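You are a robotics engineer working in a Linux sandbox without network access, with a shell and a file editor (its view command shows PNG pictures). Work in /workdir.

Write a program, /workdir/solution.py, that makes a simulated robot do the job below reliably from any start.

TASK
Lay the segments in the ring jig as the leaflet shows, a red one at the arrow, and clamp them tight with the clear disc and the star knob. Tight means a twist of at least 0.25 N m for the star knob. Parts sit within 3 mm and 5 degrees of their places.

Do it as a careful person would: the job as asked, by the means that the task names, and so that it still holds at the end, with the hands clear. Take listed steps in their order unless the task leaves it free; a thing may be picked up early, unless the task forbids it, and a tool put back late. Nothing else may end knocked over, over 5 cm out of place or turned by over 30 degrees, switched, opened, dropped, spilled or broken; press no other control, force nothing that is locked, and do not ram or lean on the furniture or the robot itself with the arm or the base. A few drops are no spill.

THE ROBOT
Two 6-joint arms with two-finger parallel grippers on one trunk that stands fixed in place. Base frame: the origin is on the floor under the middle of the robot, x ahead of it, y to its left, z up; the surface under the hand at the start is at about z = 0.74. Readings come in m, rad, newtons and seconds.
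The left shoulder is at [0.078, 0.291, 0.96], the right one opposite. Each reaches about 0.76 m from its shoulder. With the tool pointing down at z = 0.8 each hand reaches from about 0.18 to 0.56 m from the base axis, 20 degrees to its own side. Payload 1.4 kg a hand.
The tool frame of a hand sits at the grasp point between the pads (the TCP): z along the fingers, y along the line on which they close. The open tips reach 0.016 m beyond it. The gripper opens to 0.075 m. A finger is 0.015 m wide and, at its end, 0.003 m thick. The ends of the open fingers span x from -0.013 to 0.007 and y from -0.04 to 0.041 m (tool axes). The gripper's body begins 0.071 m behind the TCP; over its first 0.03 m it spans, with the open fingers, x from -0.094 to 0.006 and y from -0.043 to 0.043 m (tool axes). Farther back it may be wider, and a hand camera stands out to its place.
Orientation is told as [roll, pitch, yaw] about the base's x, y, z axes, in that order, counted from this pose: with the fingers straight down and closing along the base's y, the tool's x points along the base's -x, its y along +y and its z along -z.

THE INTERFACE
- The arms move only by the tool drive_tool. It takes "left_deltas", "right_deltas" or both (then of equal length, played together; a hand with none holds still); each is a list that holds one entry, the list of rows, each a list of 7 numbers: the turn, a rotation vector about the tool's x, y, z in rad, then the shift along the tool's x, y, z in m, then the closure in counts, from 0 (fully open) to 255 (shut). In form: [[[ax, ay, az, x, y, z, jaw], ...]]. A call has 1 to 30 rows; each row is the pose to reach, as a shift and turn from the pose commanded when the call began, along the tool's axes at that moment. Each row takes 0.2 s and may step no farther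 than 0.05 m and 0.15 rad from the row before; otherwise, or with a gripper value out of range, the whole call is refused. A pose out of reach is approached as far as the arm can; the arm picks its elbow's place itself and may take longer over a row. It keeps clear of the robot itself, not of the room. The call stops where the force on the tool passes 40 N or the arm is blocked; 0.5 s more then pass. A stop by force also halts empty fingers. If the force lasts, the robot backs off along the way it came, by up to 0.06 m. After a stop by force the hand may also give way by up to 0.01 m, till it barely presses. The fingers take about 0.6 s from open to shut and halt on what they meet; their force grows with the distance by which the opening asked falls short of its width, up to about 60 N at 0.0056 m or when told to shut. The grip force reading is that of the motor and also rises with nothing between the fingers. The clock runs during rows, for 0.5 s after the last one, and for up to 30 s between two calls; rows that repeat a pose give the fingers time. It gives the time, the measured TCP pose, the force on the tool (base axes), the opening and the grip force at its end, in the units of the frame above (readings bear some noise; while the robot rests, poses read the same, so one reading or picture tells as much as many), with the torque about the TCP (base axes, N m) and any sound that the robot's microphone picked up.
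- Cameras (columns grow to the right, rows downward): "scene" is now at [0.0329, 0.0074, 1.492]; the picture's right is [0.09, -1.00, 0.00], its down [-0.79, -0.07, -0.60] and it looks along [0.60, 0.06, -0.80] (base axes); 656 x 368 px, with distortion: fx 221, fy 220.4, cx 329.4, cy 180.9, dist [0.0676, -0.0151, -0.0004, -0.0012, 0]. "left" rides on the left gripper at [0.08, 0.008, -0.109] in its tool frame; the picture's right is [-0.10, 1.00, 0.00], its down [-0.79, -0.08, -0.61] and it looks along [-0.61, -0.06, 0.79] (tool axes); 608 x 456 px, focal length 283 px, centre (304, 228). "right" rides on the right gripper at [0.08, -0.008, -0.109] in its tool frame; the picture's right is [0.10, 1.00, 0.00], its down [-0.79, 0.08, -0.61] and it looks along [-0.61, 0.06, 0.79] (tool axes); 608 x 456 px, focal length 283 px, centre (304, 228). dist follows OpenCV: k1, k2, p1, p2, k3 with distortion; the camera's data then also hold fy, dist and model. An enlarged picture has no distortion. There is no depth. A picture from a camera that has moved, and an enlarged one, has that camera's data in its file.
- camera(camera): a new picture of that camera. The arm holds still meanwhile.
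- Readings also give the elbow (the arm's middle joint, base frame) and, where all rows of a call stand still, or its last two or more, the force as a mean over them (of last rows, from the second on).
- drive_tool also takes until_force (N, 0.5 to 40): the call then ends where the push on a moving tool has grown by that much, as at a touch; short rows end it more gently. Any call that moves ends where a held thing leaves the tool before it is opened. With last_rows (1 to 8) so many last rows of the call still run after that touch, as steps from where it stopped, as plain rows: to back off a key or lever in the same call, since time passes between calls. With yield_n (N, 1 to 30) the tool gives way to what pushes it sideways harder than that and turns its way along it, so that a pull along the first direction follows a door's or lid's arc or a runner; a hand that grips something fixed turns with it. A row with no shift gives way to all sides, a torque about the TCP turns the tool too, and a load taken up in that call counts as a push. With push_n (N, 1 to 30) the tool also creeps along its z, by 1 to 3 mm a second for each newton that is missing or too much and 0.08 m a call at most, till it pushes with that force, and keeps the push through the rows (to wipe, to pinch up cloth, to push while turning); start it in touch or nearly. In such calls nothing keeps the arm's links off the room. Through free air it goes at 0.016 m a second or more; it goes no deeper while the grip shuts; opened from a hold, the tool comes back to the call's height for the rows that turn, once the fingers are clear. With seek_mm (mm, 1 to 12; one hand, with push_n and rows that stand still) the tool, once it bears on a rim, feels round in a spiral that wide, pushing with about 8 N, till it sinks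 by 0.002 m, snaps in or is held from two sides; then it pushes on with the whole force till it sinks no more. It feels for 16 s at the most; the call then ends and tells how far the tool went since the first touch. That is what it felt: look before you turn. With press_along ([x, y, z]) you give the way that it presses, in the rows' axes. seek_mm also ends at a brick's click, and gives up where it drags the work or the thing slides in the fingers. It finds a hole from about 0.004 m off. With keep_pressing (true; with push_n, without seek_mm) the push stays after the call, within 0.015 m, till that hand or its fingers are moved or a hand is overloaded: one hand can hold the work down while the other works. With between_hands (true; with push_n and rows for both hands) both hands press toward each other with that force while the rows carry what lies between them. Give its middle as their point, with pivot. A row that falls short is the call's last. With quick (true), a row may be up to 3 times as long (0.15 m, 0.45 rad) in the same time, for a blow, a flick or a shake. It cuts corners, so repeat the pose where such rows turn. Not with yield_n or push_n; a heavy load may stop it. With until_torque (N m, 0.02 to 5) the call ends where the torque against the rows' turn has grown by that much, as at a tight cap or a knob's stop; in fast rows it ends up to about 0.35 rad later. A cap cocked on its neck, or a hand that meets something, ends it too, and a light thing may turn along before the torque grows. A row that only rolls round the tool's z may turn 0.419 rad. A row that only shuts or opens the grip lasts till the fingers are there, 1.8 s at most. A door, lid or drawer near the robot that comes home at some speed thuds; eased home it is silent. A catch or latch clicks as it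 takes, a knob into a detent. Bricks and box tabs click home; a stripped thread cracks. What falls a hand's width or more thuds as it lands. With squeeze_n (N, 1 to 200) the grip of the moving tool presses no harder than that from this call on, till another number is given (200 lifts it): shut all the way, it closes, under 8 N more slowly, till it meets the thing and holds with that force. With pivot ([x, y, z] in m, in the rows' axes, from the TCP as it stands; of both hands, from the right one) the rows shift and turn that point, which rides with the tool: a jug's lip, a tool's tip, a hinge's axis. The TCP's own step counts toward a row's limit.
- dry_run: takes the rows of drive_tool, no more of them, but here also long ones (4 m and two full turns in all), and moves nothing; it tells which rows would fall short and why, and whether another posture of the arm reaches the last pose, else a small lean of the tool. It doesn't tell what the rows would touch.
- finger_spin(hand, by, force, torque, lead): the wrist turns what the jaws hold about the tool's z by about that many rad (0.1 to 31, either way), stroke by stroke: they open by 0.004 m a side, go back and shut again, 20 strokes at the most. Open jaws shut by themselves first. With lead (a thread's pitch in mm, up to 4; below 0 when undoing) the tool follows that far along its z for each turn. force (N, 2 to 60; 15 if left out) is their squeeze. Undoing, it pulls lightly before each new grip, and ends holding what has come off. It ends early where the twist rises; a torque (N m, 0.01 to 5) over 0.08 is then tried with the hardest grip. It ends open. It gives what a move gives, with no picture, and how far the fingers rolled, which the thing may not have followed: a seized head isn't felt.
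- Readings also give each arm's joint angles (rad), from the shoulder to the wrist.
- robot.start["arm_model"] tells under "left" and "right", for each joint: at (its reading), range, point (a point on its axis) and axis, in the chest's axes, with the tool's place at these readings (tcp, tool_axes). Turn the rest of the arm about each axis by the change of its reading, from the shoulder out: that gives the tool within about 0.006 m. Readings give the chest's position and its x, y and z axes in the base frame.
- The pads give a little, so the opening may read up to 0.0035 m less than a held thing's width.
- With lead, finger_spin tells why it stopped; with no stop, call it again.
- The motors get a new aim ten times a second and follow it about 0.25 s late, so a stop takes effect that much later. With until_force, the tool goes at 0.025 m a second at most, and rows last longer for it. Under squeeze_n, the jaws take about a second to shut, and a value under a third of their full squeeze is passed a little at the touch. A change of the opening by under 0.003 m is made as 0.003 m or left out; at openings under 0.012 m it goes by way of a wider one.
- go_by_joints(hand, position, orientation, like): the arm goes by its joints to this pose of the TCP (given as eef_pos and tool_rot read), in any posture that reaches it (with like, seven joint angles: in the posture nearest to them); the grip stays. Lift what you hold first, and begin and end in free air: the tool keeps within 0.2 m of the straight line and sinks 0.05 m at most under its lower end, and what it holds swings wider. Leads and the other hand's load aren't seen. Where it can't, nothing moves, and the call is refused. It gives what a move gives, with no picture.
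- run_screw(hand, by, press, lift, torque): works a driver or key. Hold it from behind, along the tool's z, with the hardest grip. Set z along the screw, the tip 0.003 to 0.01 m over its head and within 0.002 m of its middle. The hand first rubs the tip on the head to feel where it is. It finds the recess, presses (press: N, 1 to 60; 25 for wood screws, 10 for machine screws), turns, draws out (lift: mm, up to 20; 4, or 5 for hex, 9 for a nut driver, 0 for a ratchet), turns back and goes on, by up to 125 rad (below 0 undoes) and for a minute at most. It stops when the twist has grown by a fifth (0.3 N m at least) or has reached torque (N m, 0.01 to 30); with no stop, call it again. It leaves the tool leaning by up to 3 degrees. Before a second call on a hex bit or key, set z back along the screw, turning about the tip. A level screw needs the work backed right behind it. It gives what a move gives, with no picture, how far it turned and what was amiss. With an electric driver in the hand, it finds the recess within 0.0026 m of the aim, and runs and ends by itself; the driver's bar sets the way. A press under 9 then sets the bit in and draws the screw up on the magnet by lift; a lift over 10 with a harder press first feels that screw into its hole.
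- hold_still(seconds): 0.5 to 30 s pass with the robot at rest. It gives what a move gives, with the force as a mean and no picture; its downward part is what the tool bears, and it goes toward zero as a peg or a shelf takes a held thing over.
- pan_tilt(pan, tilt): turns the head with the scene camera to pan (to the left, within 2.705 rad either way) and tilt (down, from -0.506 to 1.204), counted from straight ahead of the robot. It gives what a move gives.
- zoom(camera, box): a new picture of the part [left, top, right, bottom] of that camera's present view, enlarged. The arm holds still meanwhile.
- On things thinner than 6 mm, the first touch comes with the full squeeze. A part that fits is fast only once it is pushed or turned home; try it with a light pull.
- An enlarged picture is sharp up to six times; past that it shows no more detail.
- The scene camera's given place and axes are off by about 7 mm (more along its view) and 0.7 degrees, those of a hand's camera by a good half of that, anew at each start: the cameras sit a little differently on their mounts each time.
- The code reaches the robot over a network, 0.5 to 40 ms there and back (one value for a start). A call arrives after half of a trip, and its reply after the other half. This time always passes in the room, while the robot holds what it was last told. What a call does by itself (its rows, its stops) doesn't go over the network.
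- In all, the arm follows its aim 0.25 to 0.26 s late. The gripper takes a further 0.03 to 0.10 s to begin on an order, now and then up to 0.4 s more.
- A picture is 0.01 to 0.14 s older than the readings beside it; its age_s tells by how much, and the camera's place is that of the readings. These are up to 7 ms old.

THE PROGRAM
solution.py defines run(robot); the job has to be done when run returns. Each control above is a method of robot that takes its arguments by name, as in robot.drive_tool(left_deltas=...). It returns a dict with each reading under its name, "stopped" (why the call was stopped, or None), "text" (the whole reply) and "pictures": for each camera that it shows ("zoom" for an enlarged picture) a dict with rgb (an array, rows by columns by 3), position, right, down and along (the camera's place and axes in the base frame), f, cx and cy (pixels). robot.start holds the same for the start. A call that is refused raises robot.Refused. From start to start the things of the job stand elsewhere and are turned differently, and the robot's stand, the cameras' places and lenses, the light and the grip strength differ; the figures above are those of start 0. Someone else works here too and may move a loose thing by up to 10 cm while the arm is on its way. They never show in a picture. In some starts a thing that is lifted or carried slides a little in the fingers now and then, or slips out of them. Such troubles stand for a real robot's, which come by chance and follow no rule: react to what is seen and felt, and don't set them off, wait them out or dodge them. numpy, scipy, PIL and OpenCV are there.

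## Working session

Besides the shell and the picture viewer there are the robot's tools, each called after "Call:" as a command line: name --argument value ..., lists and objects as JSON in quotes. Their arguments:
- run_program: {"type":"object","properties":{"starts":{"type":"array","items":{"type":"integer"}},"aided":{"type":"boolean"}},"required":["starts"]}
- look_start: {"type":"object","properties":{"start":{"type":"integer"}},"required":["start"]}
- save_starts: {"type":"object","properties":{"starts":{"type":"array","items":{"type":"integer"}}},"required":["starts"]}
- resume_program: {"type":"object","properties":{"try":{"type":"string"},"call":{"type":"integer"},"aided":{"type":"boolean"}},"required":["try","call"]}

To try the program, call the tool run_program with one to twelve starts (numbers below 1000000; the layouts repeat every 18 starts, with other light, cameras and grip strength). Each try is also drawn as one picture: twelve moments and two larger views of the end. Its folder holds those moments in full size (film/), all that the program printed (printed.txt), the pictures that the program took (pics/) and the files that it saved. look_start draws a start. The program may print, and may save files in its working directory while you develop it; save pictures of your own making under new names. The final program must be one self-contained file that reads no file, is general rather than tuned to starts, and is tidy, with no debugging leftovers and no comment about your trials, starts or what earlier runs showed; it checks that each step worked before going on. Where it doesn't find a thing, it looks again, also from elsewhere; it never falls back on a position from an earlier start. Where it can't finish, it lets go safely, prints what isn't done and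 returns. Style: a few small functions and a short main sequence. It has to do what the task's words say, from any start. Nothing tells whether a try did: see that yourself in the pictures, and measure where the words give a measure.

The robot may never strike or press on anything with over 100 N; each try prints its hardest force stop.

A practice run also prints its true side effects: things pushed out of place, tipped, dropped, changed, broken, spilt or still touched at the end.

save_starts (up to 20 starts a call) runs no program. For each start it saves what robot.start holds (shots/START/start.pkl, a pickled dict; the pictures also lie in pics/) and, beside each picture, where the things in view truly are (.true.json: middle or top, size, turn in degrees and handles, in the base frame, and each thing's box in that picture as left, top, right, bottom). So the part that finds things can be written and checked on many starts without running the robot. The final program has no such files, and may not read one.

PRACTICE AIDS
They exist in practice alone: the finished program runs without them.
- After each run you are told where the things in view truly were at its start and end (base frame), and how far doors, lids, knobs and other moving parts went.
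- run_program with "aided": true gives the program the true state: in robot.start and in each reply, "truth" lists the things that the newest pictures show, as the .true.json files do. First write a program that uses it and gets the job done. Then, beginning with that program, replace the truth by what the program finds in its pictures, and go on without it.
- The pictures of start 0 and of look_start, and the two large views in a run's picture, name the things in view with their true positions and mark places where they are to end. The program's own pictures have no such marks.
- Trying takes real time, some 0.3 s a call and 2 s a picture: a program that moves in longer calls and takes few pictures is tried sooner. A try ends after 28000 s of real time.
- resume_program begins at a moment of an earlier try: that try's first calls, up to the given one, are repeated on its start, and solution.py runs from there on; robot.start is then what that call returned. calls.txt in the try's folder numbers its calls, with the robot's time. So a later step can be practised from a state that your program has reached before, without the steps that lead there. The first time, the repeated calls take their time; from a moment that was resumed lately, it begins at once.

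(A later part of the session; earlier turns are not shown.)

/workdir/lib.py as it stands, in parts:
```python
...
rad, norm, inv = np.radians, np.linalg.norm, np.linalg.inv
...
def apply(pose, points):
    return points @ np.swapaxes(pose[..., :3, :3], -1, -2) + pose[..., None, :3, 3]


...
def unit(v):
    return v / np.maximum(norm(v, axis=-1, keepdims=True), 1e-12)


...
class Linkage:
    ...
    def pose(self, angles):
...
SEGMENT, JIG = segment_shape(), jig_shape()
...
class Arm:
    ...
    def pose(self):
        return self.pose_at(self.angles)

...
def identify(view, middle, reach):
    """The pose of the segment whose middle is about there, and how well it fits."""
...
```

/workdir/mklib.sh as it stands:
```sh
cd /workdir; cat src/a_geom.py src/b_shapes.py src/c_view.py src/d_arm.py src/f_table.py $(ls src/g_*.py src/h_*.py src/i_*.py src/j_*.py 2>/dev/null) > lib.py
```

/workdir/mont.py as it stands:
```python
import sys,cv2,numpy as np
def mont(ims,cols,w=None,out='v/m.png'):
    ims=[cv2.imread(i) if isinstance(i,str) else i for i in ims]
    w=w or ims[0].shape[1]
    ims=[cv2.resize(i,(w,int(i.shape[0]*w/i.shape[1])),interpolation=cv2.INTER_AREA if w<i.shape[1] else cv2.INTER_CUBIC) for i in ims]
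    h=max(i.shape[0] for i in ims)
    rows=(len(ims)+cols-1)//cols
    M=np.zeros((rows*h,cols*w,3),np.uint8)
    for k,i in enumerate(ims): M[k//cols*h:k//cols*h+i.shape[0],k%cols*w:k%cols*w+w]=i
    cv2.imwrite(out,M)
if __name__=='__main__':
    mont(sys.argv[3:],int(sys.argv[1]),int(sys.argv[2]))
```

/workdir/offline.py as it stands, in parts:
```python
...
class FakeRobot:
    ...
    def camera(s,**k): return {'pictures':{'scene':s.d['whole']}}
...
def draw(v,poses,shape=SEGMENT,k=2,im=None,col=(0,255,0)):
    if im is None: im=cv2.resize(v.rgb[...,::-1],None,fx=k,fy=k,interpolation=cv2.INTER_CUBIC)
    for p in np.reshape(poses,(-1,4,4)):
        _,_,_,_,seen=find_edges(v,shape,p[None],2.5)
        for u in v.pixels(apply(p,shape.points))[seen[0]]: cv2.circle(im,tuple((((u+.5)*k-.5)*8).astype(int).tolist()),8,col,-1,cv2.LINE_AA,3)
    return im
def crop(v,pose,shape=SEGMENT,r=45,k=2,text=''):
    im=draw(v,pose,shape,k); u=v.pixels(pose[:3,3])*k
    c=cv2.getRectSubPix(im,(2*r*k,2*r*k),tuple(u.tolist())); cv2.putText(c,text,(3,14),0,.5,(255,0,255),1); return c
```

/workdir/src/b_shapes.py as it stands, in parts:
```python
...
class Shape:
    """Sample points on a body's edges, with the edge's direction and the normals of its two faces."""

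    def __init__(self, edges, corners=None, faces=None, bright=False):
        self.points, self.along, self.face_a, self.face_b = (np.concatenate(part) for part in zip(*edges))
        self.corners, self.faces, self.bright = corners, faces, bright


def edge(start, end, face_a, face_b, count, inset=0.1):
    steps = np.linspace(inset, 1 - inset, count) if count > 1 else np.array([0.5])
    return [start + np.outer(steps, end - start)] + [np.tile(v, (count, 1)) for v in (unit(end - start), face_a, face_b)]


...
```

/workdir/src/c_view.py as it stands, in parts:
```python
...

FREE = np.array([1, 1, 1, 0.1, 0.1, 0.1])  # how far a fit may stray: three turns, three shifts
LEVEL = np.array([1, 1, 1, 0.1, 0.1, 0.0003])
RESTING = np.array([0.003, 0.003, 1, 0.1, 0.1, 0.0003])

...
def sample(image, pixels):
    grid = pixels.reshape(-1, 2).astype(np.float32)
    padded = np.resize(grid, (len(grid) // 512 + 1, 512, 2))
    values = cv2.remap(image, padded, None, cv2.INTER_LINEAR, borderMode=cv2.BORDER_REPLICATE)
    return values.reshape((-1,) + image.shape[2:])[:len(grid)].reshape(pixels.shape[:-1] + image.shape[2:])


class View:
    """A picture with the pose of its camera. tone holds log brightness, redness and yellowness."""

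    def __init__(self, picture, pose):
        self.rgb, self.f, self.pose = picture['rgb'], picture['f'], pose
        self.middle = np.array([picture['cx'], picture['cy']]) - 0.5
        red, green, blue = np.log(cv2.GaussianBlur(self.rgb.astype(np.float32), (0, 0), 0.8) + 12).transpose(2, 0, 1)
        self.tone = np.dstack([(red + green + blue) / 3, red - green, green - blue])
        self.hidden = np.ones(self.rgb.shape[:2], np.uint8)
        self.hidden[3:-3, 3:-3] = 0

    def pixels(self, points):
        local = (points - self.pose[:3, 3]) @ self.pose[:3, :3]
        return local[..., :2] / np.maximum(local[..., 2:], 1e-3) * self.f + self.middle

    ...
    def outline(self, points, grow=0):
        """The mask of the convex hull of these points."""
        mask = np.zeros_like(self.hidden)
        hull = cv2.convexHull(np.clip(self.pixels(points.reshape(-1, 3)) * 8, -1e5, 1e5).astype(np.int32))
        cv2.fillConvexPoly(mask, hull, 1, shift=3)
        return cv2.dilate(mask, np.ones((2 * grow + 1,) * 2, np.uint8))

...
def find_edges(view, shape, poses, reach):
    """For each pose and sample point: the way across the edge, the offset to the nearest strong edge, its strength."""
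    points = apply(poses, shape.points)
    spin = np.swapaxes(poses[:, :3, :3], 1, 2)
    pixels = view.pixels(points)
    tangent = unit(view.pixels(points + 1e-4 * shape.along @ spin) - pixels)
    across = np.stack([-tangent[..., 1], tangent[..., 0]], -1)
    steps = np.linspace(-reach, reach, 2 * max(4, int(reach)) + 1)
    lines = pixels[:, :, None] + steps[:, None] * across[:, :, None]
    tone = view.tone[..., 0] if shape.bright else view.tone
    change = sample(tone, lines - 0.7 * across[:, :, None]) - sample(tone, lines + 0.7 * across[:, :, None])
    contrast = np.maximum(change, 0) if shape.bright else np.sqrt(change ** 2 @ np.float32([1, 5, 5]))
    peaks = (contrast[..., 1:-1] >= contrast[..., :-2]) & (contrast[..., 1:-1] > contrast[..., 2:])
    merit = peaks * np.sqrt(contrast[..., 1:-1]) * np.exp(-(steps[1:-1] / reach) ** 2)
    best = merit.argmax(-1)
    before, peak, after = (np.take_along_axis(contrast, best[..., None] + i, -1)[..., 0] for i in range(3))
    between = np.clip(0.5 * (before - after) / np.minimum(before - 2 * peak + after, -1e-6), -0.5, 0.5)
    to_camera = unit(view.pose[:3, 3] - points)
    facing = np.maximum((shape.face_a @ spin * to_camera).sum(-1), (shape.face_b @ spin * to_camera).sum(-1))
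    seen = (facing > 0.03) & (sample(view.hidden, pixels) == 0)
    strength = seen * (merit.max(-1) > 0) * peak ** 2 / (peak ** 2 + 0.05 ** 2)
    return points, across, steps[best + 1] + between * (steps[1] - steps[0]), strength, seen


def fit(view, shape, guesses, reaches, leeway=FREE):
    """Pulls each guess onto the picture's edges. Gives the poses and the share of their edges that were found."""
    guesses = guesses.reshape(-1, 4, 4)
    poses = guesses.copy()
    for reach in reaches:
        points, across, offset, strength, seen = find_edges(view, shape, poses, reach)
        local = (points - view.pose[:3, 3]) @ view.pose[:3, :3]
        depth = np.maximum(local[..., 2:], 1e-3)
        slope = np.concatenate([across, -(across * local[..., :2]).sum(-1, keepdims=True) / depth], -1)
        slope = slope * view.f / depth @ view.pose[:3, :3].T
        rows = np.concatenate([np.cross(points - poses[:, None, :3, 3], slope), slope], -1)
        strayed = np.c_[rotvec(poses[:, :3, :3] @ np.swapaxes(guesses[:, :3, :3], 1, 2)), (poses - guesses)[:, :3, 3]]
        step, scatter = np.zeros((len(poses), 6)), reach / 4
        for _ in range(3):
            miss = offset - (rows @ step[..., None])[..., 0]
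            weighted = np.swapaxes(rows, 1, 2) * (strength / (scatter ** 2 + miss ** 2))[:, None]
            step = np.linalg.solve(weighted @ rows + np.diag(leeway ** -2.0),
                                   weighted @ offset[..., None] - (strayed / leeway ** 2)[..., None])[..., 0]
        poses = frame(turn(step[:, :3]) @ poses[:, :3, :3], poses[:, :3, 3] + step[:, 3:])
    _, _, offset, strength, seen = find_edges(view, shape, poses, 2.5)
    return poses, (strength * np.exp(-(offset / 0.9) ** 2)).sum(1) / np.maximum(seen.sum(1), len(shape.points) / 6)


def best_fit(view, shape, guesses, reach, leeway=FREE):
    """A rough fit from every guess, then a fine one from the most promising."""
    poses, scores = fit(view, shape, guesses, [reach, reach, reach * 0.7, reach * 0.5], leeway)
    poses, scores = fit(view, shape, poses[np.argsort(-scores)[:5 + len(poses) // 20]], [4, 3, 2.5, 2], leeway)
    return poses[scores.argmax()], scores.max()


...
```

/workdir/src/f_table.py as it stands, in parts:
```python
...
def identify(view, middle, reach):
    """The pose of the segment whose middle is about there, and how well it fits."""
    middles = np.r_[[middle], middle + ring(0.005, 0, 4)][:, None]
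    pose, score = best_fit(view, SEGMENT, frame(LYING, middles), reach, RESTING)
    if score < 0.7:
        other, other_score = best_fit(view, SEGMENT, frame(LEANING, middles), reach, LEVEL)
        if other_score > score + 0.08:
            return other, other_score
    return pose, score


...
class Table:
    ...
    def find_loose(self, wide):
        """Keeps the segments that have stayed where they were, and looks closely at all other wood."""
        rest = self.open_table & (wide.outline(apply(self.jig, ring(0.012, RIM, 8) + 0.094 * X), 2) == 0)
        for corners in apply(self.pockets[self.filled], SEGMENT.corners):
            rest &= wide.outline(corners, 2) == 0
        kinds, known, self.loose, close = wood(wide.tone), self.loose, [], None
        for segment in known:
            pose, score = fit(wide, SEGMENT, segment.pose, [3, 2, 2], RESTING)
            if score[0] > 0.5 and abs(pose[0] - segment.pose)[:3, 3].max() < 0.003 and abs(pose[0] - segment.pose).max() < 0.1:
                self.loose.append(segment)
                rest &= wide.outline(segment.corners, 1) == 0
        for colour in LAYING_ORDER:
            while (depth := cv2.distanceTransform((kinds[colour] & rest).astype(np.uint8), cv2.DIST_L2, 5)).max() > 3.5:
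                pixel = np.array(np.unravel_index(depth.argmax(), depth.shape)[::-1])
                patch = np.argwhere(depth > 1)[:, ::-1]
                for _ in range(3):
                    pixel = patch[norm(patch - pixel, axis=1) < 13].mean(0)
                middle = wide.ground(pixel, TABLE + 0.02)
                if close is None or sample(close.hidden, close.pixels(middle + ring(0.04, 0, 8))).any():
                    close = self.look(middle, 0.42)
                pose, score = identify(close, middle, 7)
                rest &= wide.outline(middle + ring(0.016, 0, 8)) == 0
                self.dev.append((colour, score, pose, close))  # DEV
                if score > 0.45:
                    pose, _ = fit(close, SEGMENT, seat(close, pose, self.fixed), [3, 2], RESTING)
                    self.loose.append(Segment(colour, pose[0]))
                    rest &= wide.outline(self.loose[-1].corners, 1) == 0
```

View /workdir/v/m.png

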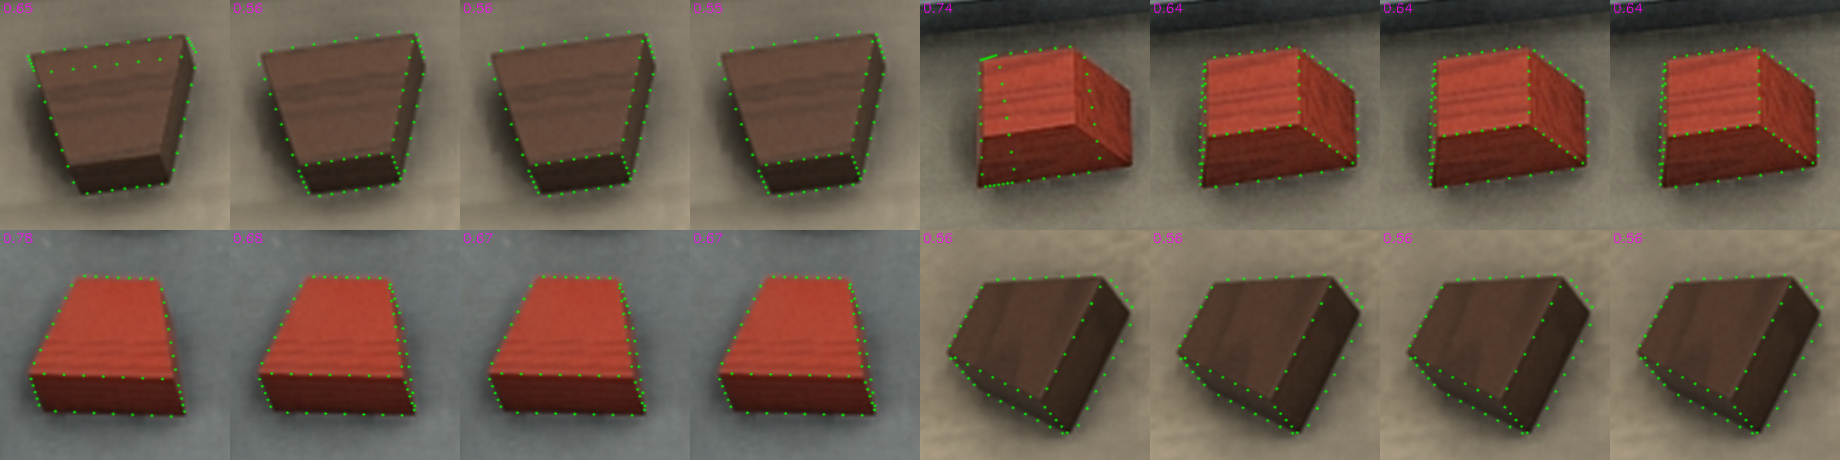

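```bash
cd /workdir; python3 - <<'E'
s=open('src/b_shapes.py').read()
s=s.replace('''    """Sample points on a body's edges, with the edge's direction and the normals of its two faces."""''','''    """Sample points on a body's edges, with the stretch of edge each stands for and the normals of its two faces."""''')
s=s.replace("for v in (unit(end - start), face_a, face_b)]","for v in ((end - start) / count, face_a, face_b)]")
open('src/b_shapes.py','w').write(s)
s=open('src/c_view.py').read()
s=s.replace('''    """For each pose and sample point: the way across the edge, the offset to the nearest strong edge, its strength."""''','''    """For each pose and sample point: the way across the edge, the offset to the nearest strong edge in the
    picture, that edge's strength, and how many pixels of the point's own edge are in sight."""''')
s=s.replace('''    tangent = unit(view.pixels(points + 1e-4 * shape.along @ spin) - pixels)
    across = np.stack([-tangent[..., 1], tangent[..., 0]], -1)
''','''    stretch = view.pixels(points + shape.along @ spin) - pixels
    across = unit(np.stack([-stretch[..., 1], stretch[..., 0]], -1))
''')
s=s.replace('''    seen = (facing > 0.03) & (sample(view.hidden, pixels) == 0)
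    strength = seen * (merit.max(-1) > 0) * peak ** 2 / (peak ** 2 + 0.05 ** 2)
''','''    seen = np.clip(facing / 0.15, 0, 1) * (sample(view.hidden, pixels) == 0) * norm(stretch, axis=-1)
    strength = (merit.max(-1) > 0) * peak / (peak + 0.05)
''')
s=s.replace('''        step, scatter = np.zeros((len(poses), 6)), reach / 4
''','''        step, scatter, trust = np.zeros((len(poses), 6)), reach / 4, strength ** 2 * np.minimum(seen / 5, 1)
''').replace("(strength / (scatter ** 2 + miss ** 2))","(trust / (scatter ** 2 + miss ** 2))")
s=s.replace('''    return poses, (strength * np.exp(-(offset / 0.9) ** 2)).sum(1) / np.maximum(seen.sum(1), len(shape.points) / 6)''','''    least = norm(shape.along, axis=1).sum() / 8 * view.f / norm(poses[:, :3, 3] - view.pose[:3, 3], axis=1)
    return poses, (seen * strength * np.exp(-(offset / 1.2) ** 2)).sum(1) / np.maximum(seen.sum(1), least)''')
open('src/c_view.py','w').write(s)
s=open('offline.py').read()
s=s.replace("[seen[0]]","[seen[0]>0]")
open('offline.py','w').write(s)
s=open('src/f_table.py').read()
s=s.replace("if other_score > score + 0.08:","if other_score > score + 0.05:")
open('src/f_table.py','w').write(s)
E
sh mklib.sh; python3 t18.py | grep -v median
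```

```text
19 jig off [-11.5  -6.4   0. ] 0.5 12 [] time 4.5 pics 12 scores [0.83, 0.78, 0.8, 0.77, 0.64, 0.71, 0.78, 0.69, 0.81, 0.84, 0.81, 0.79]
    again 12 0 2 0.3
20 jig off [-1.3 -4.6  0. ] -0.4 12 [] time 5.5 pics 13 scores [0.79, 0.72, 0.67, 0.63, 0.54, 0.71, 0.78, 0.7, 0.81, 0.78, 0.79, 0.78]
    dark dark wood segment [0.346, 0.075, 0.75] [-2.3 -0.8  8.9] 40 180
    again 12 0 2 0.4
21 jig off [11.9 -6.4  0. ] 0.0 12 [] time 3.9 pics 12 scores [0.85, 0.75, 0.74, 0.83, 0.82, 0.72, 0.75, 0.66, 0.81, 0.84, 0.81, 0.81]
    again 12 0 2 0.3
28 jig off [2.8 9.1 0. ] 0.0 12 [] time 4.4 pics 13 scores [0.85, 0.84, 0.72, 0.81, 0.82, 0.7, 0.81, 0.82, 0.84, 0.77, 0.84, 0.84]
    again 12 0 2 0.4
32 jig off [10.3 11.7  0. ] 0.5 13 [] time 4.6 pics 15 scores [0.79, 0.77, 0.8, 0.83, 0.78, 0.75, 0.74, 0.75, 0.8, 0.8, 0.83, 0.75, 0.48]
    pale pale wood segment [0.624, -0.038, 0.758] [34.  54.2 27.5] 54 131
    again 13 1 3 1.4
33 jig off [-8.9 20.6  0. ] 0.5 12 [] time 3.9 pics 14 scores [0.85, 0.76, 0.74, 0.84, 0.82, 0.77, 0.7, 0.79, 0.82, 0.83, 0.83, 0.76]
    again 12 0 2 0.5
35 jig off [-11.3  -0.5   0. ] 0.4 12 [] time 4.3 pics 12 scores [0.83, 0.82, 0.76, 0.77, 0.81, 0.59, 0.77, 0.8, 0.8, 0.8, 0.8, 0.8]
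    again 12 0 2 0.4
24 jig off [-12.    4.9   0. ] 0.6 12 [] time 6.6 pics 12 scores [0.78, 0.68, 0.73, 0.73, 0.75, 0.61, 0.59, 0.75, 0.71, 0.78, 0.76, 0.74]
    red red wood segment [0.376, 0.148, 0.755] [3.  0.9 1. ] 88 90
    dark dark wood segment [0.418, 0.044, 0.768] [ 2.7  0.2 -0.1] 0 0
    dark dark wood segment [0.503, 0.163, 0.768] [ 3.3 -0.2 -0.2] 0 0
    dark dark wood segment [0.629, 0.107, 0.754] [ 2.8 -0.7  1.3] 87 90
    pale pale wood segment [0.563, 0.233, 0.754] [ 3.3 -0.8  0.4] 90 90
    pale pale wood segment [0.414, 0.182, 0.768] [3.1 0.4 0.1] 0 0
    pale pale wood segment [0.5, 0.099, 0.768] [ 2.7 -0.3  0.1] 0 0
    again 12 0 2 0.5
```

```bash
cd /workdir; python3 - <<'E'
s=open('src/c_view.py').read()
s=s.replace('''        red, green, blue = np.log(cv2.GaussianBlur(self.rgb.astype(np.float32), (0, 0), 0.8) + 12).transpose(2, 0, 1)
        self.tone = np.dstack([(red + green + blue) / 3, red - green, green - blue])
''','''        smooth = cv2.GaussianBlur(self.rgb.astype(np.float32), (0, 0), 0.8) + 12
        self.light, self.tone = cv2.transform(smooth, CHANNELS), cv2.transform(np.log(smooth), CHANNELS)
''')
s=s.replace('''    """A picture with the pose of its camera. tone holds log brightness, redness and yellowness."""''','''    """A picture with the pose of its camera. light holds brightness, redness and yellowness, tone their logarithms."""''')
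s=s.replace('''FREE = np''','''CHANNELS = np.array([[1 / 3, 1 / 3, 1 / 3], [1, -1, 0], [0, 1, -1]])
FREE = np''')
s=s.replace('''    tone = view.tone[..., 0] if shape.bright else view.tone
    change = sample(tone, lines - 0.7 * across[:, :, None]) - sample(tone, lines + 0.7 * across[:, :, None])
    contrast = np.maximum(change, 0) if shape.bright else np.sqrt(change ** 2 @ np.float32([1, 5, 5]))
''','''    inside, outside = (sample(view.light, lines + way * across[:, :, None]) for way in (-0.7, 0.7))
    change = (inside - outside) / inside[..., :1].mean(2, keepdims=True)
    contrast = np.maximum(change[..., 0], 0) if shape.bright else np.sqrt(change ** 2 @ np.float32([1, 3, 3]))
''')
open('src/c_view.py','w').write(s)
s=open('src/f_table.py').read()
s=s.replace('''                if score > 0.45:
''','''                if score > 0.45 and kinds[colour][wide.outline(apply(pose, SEGMENT.corners * 0.8)) > 0].mean() > 0.55:
''')
open('src/f_table.py','w').write(s)
E
sh mklib.sh; python3 t18.py | grep -v median | grep -v " 0 0$"
```

```text
19 jig off [-11.2  -6.6   0. ] 0.5 12 [] time 6.5 pics 12 scores [0.87, 0.82, 0.88, 0.76, 0.68, 0.74, 0.68, 0.62, 0.81, 0.8, 0.84, 0.82]
    again 12 0 2 0.5
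20 jig off [-0.7 -4.8  0. ] -0.4 12 [] time 7.0 pics 13 scores [0.84, 0.8, 0.75, 0.62, 0.58, 0.8, 0.76, 0.63, 0.84, 0.82, 0.83, 0.82]
    again 12 0 2 0.4
21 jig off [12.3 -6.6  0. ] 0.0 12 [] time 4.1 pics 12 scores [0.86, 0.83, 0.85, 0.84, 0.85, 0.73, 0.71, 0.61, 0.82, 0.85, 0.82, 0.79]
    again 12 0 2 0.4
28 jig off [3.2 9.  0. ] 0.0 12 [] time 3.3 pics 13 scores [0.88, 0.88, 0.75, 0.82, 0.85, 0.75, 0.82, 0.83, 0.84, 0.78, 0.85, 0.83]
    again 12 0 2 0.4
32 jig off [10.7 11.5  0. ] 0.5 12 [] time 6.2 pics 15 scores [0.87, 0.84, 0.89, 0.86, 0.81, 0.79, 0.67, 0.7, 0.83, 0.83, 0.85, 0.73, 0.48]
    again 12 1 3 1.5
33 jig off [-8.6 20.5  0. ] 0.5 12 [] time 4.5 pics 14 scores [0.88, 0.77, 0.81, 0.83, 0.83, 0.77, 0.61, 0.73, 0.81, 0.84, 0.83, 0.79]
    again 12 0 2 0.4
35 jig off [-11.   -0.7   0. ] 0.3 12 [] time 4.3 pics 12 scores [0.86, 0.86, 0.87, 0.75, 0.84, 0.63, 0.79, 0.79, 0.76, 0.83, 0.81, 0.79]
    again 12 0 2 0.4
24 jig off [-11.5   4.6   0. ] 0.7 12 [] time 5.2 pics 12 scores [0.85, 0.75, 0.75, 0.79, 0.83, 0.68, 0.56, 0.67, 0.83, 0.82, 0.79, 0.77]
    red red wood segment [0.376, 0.148, 0.755] [ 3.4  1.  -0.1] 90 90
    dark dark wood segment [0.629, 0.107, 0.754] [ 3.2 -0.5  0.8] 88 90
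    pale pale wood segment [0.563, 0.233, 0.754] [ 3.3 -0.5  0.4] 90 90
    again 12 0 2 0.4
```

```bash
cd /workdir; sed -i 's/RESTING = np.array(\[0.003, 0.003, 1, 0.1, 0.1, 0.0003\])/RESTING = np.array([0.0005, 0.0005, 1, 0.1, 0.1, 0.0001])/; s/LEVEL = np.array(\[1, 1, 1, 0.1, 0.1, 0.0003\])/LEVEL = np.array([1, 1, 1, 0.1, 0.1, 0.0001])/' src/c_view.py; sh mklib.sh; cat > t20.py <<'E'
from offline import *
from mont import mont
np.set_printoptions(precision=1,suppress=True,linewidth=190)
ims=[]
for s in (1,14,6,12):
    d=pickle.load(open(f'runs/009_start{s}/data.pkl','rb'))
    for p,pose,hid,t in d['hand']:
        if 'wood' not in t['name']: continue
        v=View(p,pose); v.hidden=hid
        P,sc=identify(v,np.array(t['centre']),14)
        P2,sc2=best_fit(v,SEGMENT,P,8,FREE)
        n=SEGMENT.faces@P2[:3,:3].T
        print(s,t['name'][:4],t['tilt'],round(sc,2),round(sc2,2),(P[:3,3]-t['centre'])*1e3,(P2[:3,3]-t['centre'])*1e3,'tilt',np.degrees(np.arccos(-n[:,2].min())).round(1))
        ims.append(crop(v,P2,r=130,k=1,text=f'{sc2:.2f}'))
mont(ims,10,190)
E
python3 t20.py
```

```text
1 pale 90 0.67 0.76 [-4.8  3.6 -0.1] [-4.2  4.2 -2.2] tilt 1.0
1 dark 90 0.69 0.75 [ 2.9 -1.1  0.1] [ 2.5 -0.3  0.8] tilt 0.8
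1 dark 90 0.72 0.71 [-4.4  1.3  0. ] [-4.4  1.4  0.2] tilt 0.9
1 pale 38 0.72 0.81 [1.4 7.6 0.1] [0.7 7.  1.3] tilt 37.4
1 red  0 0.69 0.79 [-2.7  2.9 -0.1] [-2.   3.2 -2.1] tilt 0.9
1 red  0 0.76 0.76 [1.  2.6 0. ] [0.9 2.8 0.8] tilt 0.9
1 pale 0 0.68 0.69 [-1.3  2.2  0. ] [-0.9  2.   0.8] tilt 0.7
14 red  90 0.81 0.83 [-1.1  3.6  0. ] [-1.2  3.3  0.6] tilt 0.8
14 pale 90 0.71 0.75 [-0.5  4.6  0. ] [0.1 3.9 1.2] tilt 2.1
14 pale 0 0.72 0.77 [-1.   2.2 -0. ] [-1.   2.2 -0.1] tilt 0.8
14 dark 0 0.69 0.72 [ 1.3  4.1 -0. ] [1.3 4.1 0.4] tilt 0.8
14 pale 131 0.47 0.46 [ 0.8 -5.  -0. ] [ 1.7 -4.4 -0.5] tilt 46.1
14 pale 90 0.7 0.76 [-1.2  1.7 -0.1] [-0.9  1.4 -0.9] tilt 0.3
14 red  0 0.81 0.83 [-1.1  4.4  0. ] [-1.1  4.5 -0. ] tilt 0.6
6 dark 90 0.66 0.76 [ 5.8 -4.4  0.2] [ 5.2 -3.6  1.1] tilt 1.0
6 red  90 0.39 0.39 [ 6.4 -0.4  0. ] [ 6.3 -0.1  1. ] tilt 32.1
6 pale 90 0.53 0.66 [3.3 5.  0.1] [3.1 4.2 1.9] tilt 1.4
6 red  0 0.74 0.75 [ 1.6 -0.7  0. ] [ 1.7 -0.5  0.3] tilt 0.4
6 pale 0 0.6 0.75 [-0.1  4.8 -0.1] [ 0.   5.6 -2.1] tilt 1.2
6 pale 0 0.67 0.73 [ 3.7 -4.8  0.1] [ 3.4 -4.2  0.7] tilt 0.6
6 pale 0 0.57 0.64 [-2.6  3.5  0. ] [-1.6  3.5  2.4] tilt 1.2
12 red  180 0.58 0.74 [-4.1  4.6 -0.1] [-3.8  5.3 -2.3] tilt 1.0
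12 pale 90 0.62 0.77 [-3.6  5.7 -0.1] [-3.2  6.3 -2. ] tilt 0.8
12 dark 90 0.63 0.7 [ 5.  -0.1  0.1] [3.2 0.2 1.6] tilt 0.8
12 red  0 0.71 0.78 [-2.6  6.  -0.1] [-2.6  6.4 -1. ] tilt 0.8
12 pale 0 0.67 0.73 [4.7 0.1 0.1] [3.8 0.4 1. ] tilt 0.4
12 dark 0 0.63 0.75 [-2.5  8.2 -0.1] [-2.1  8.9 -2.1] tilt 0.7
12 pale 0 0.73 0.71 [-1.4  2.3  0. ] [-1.6  2.2  0.2] tilt 0.6
```

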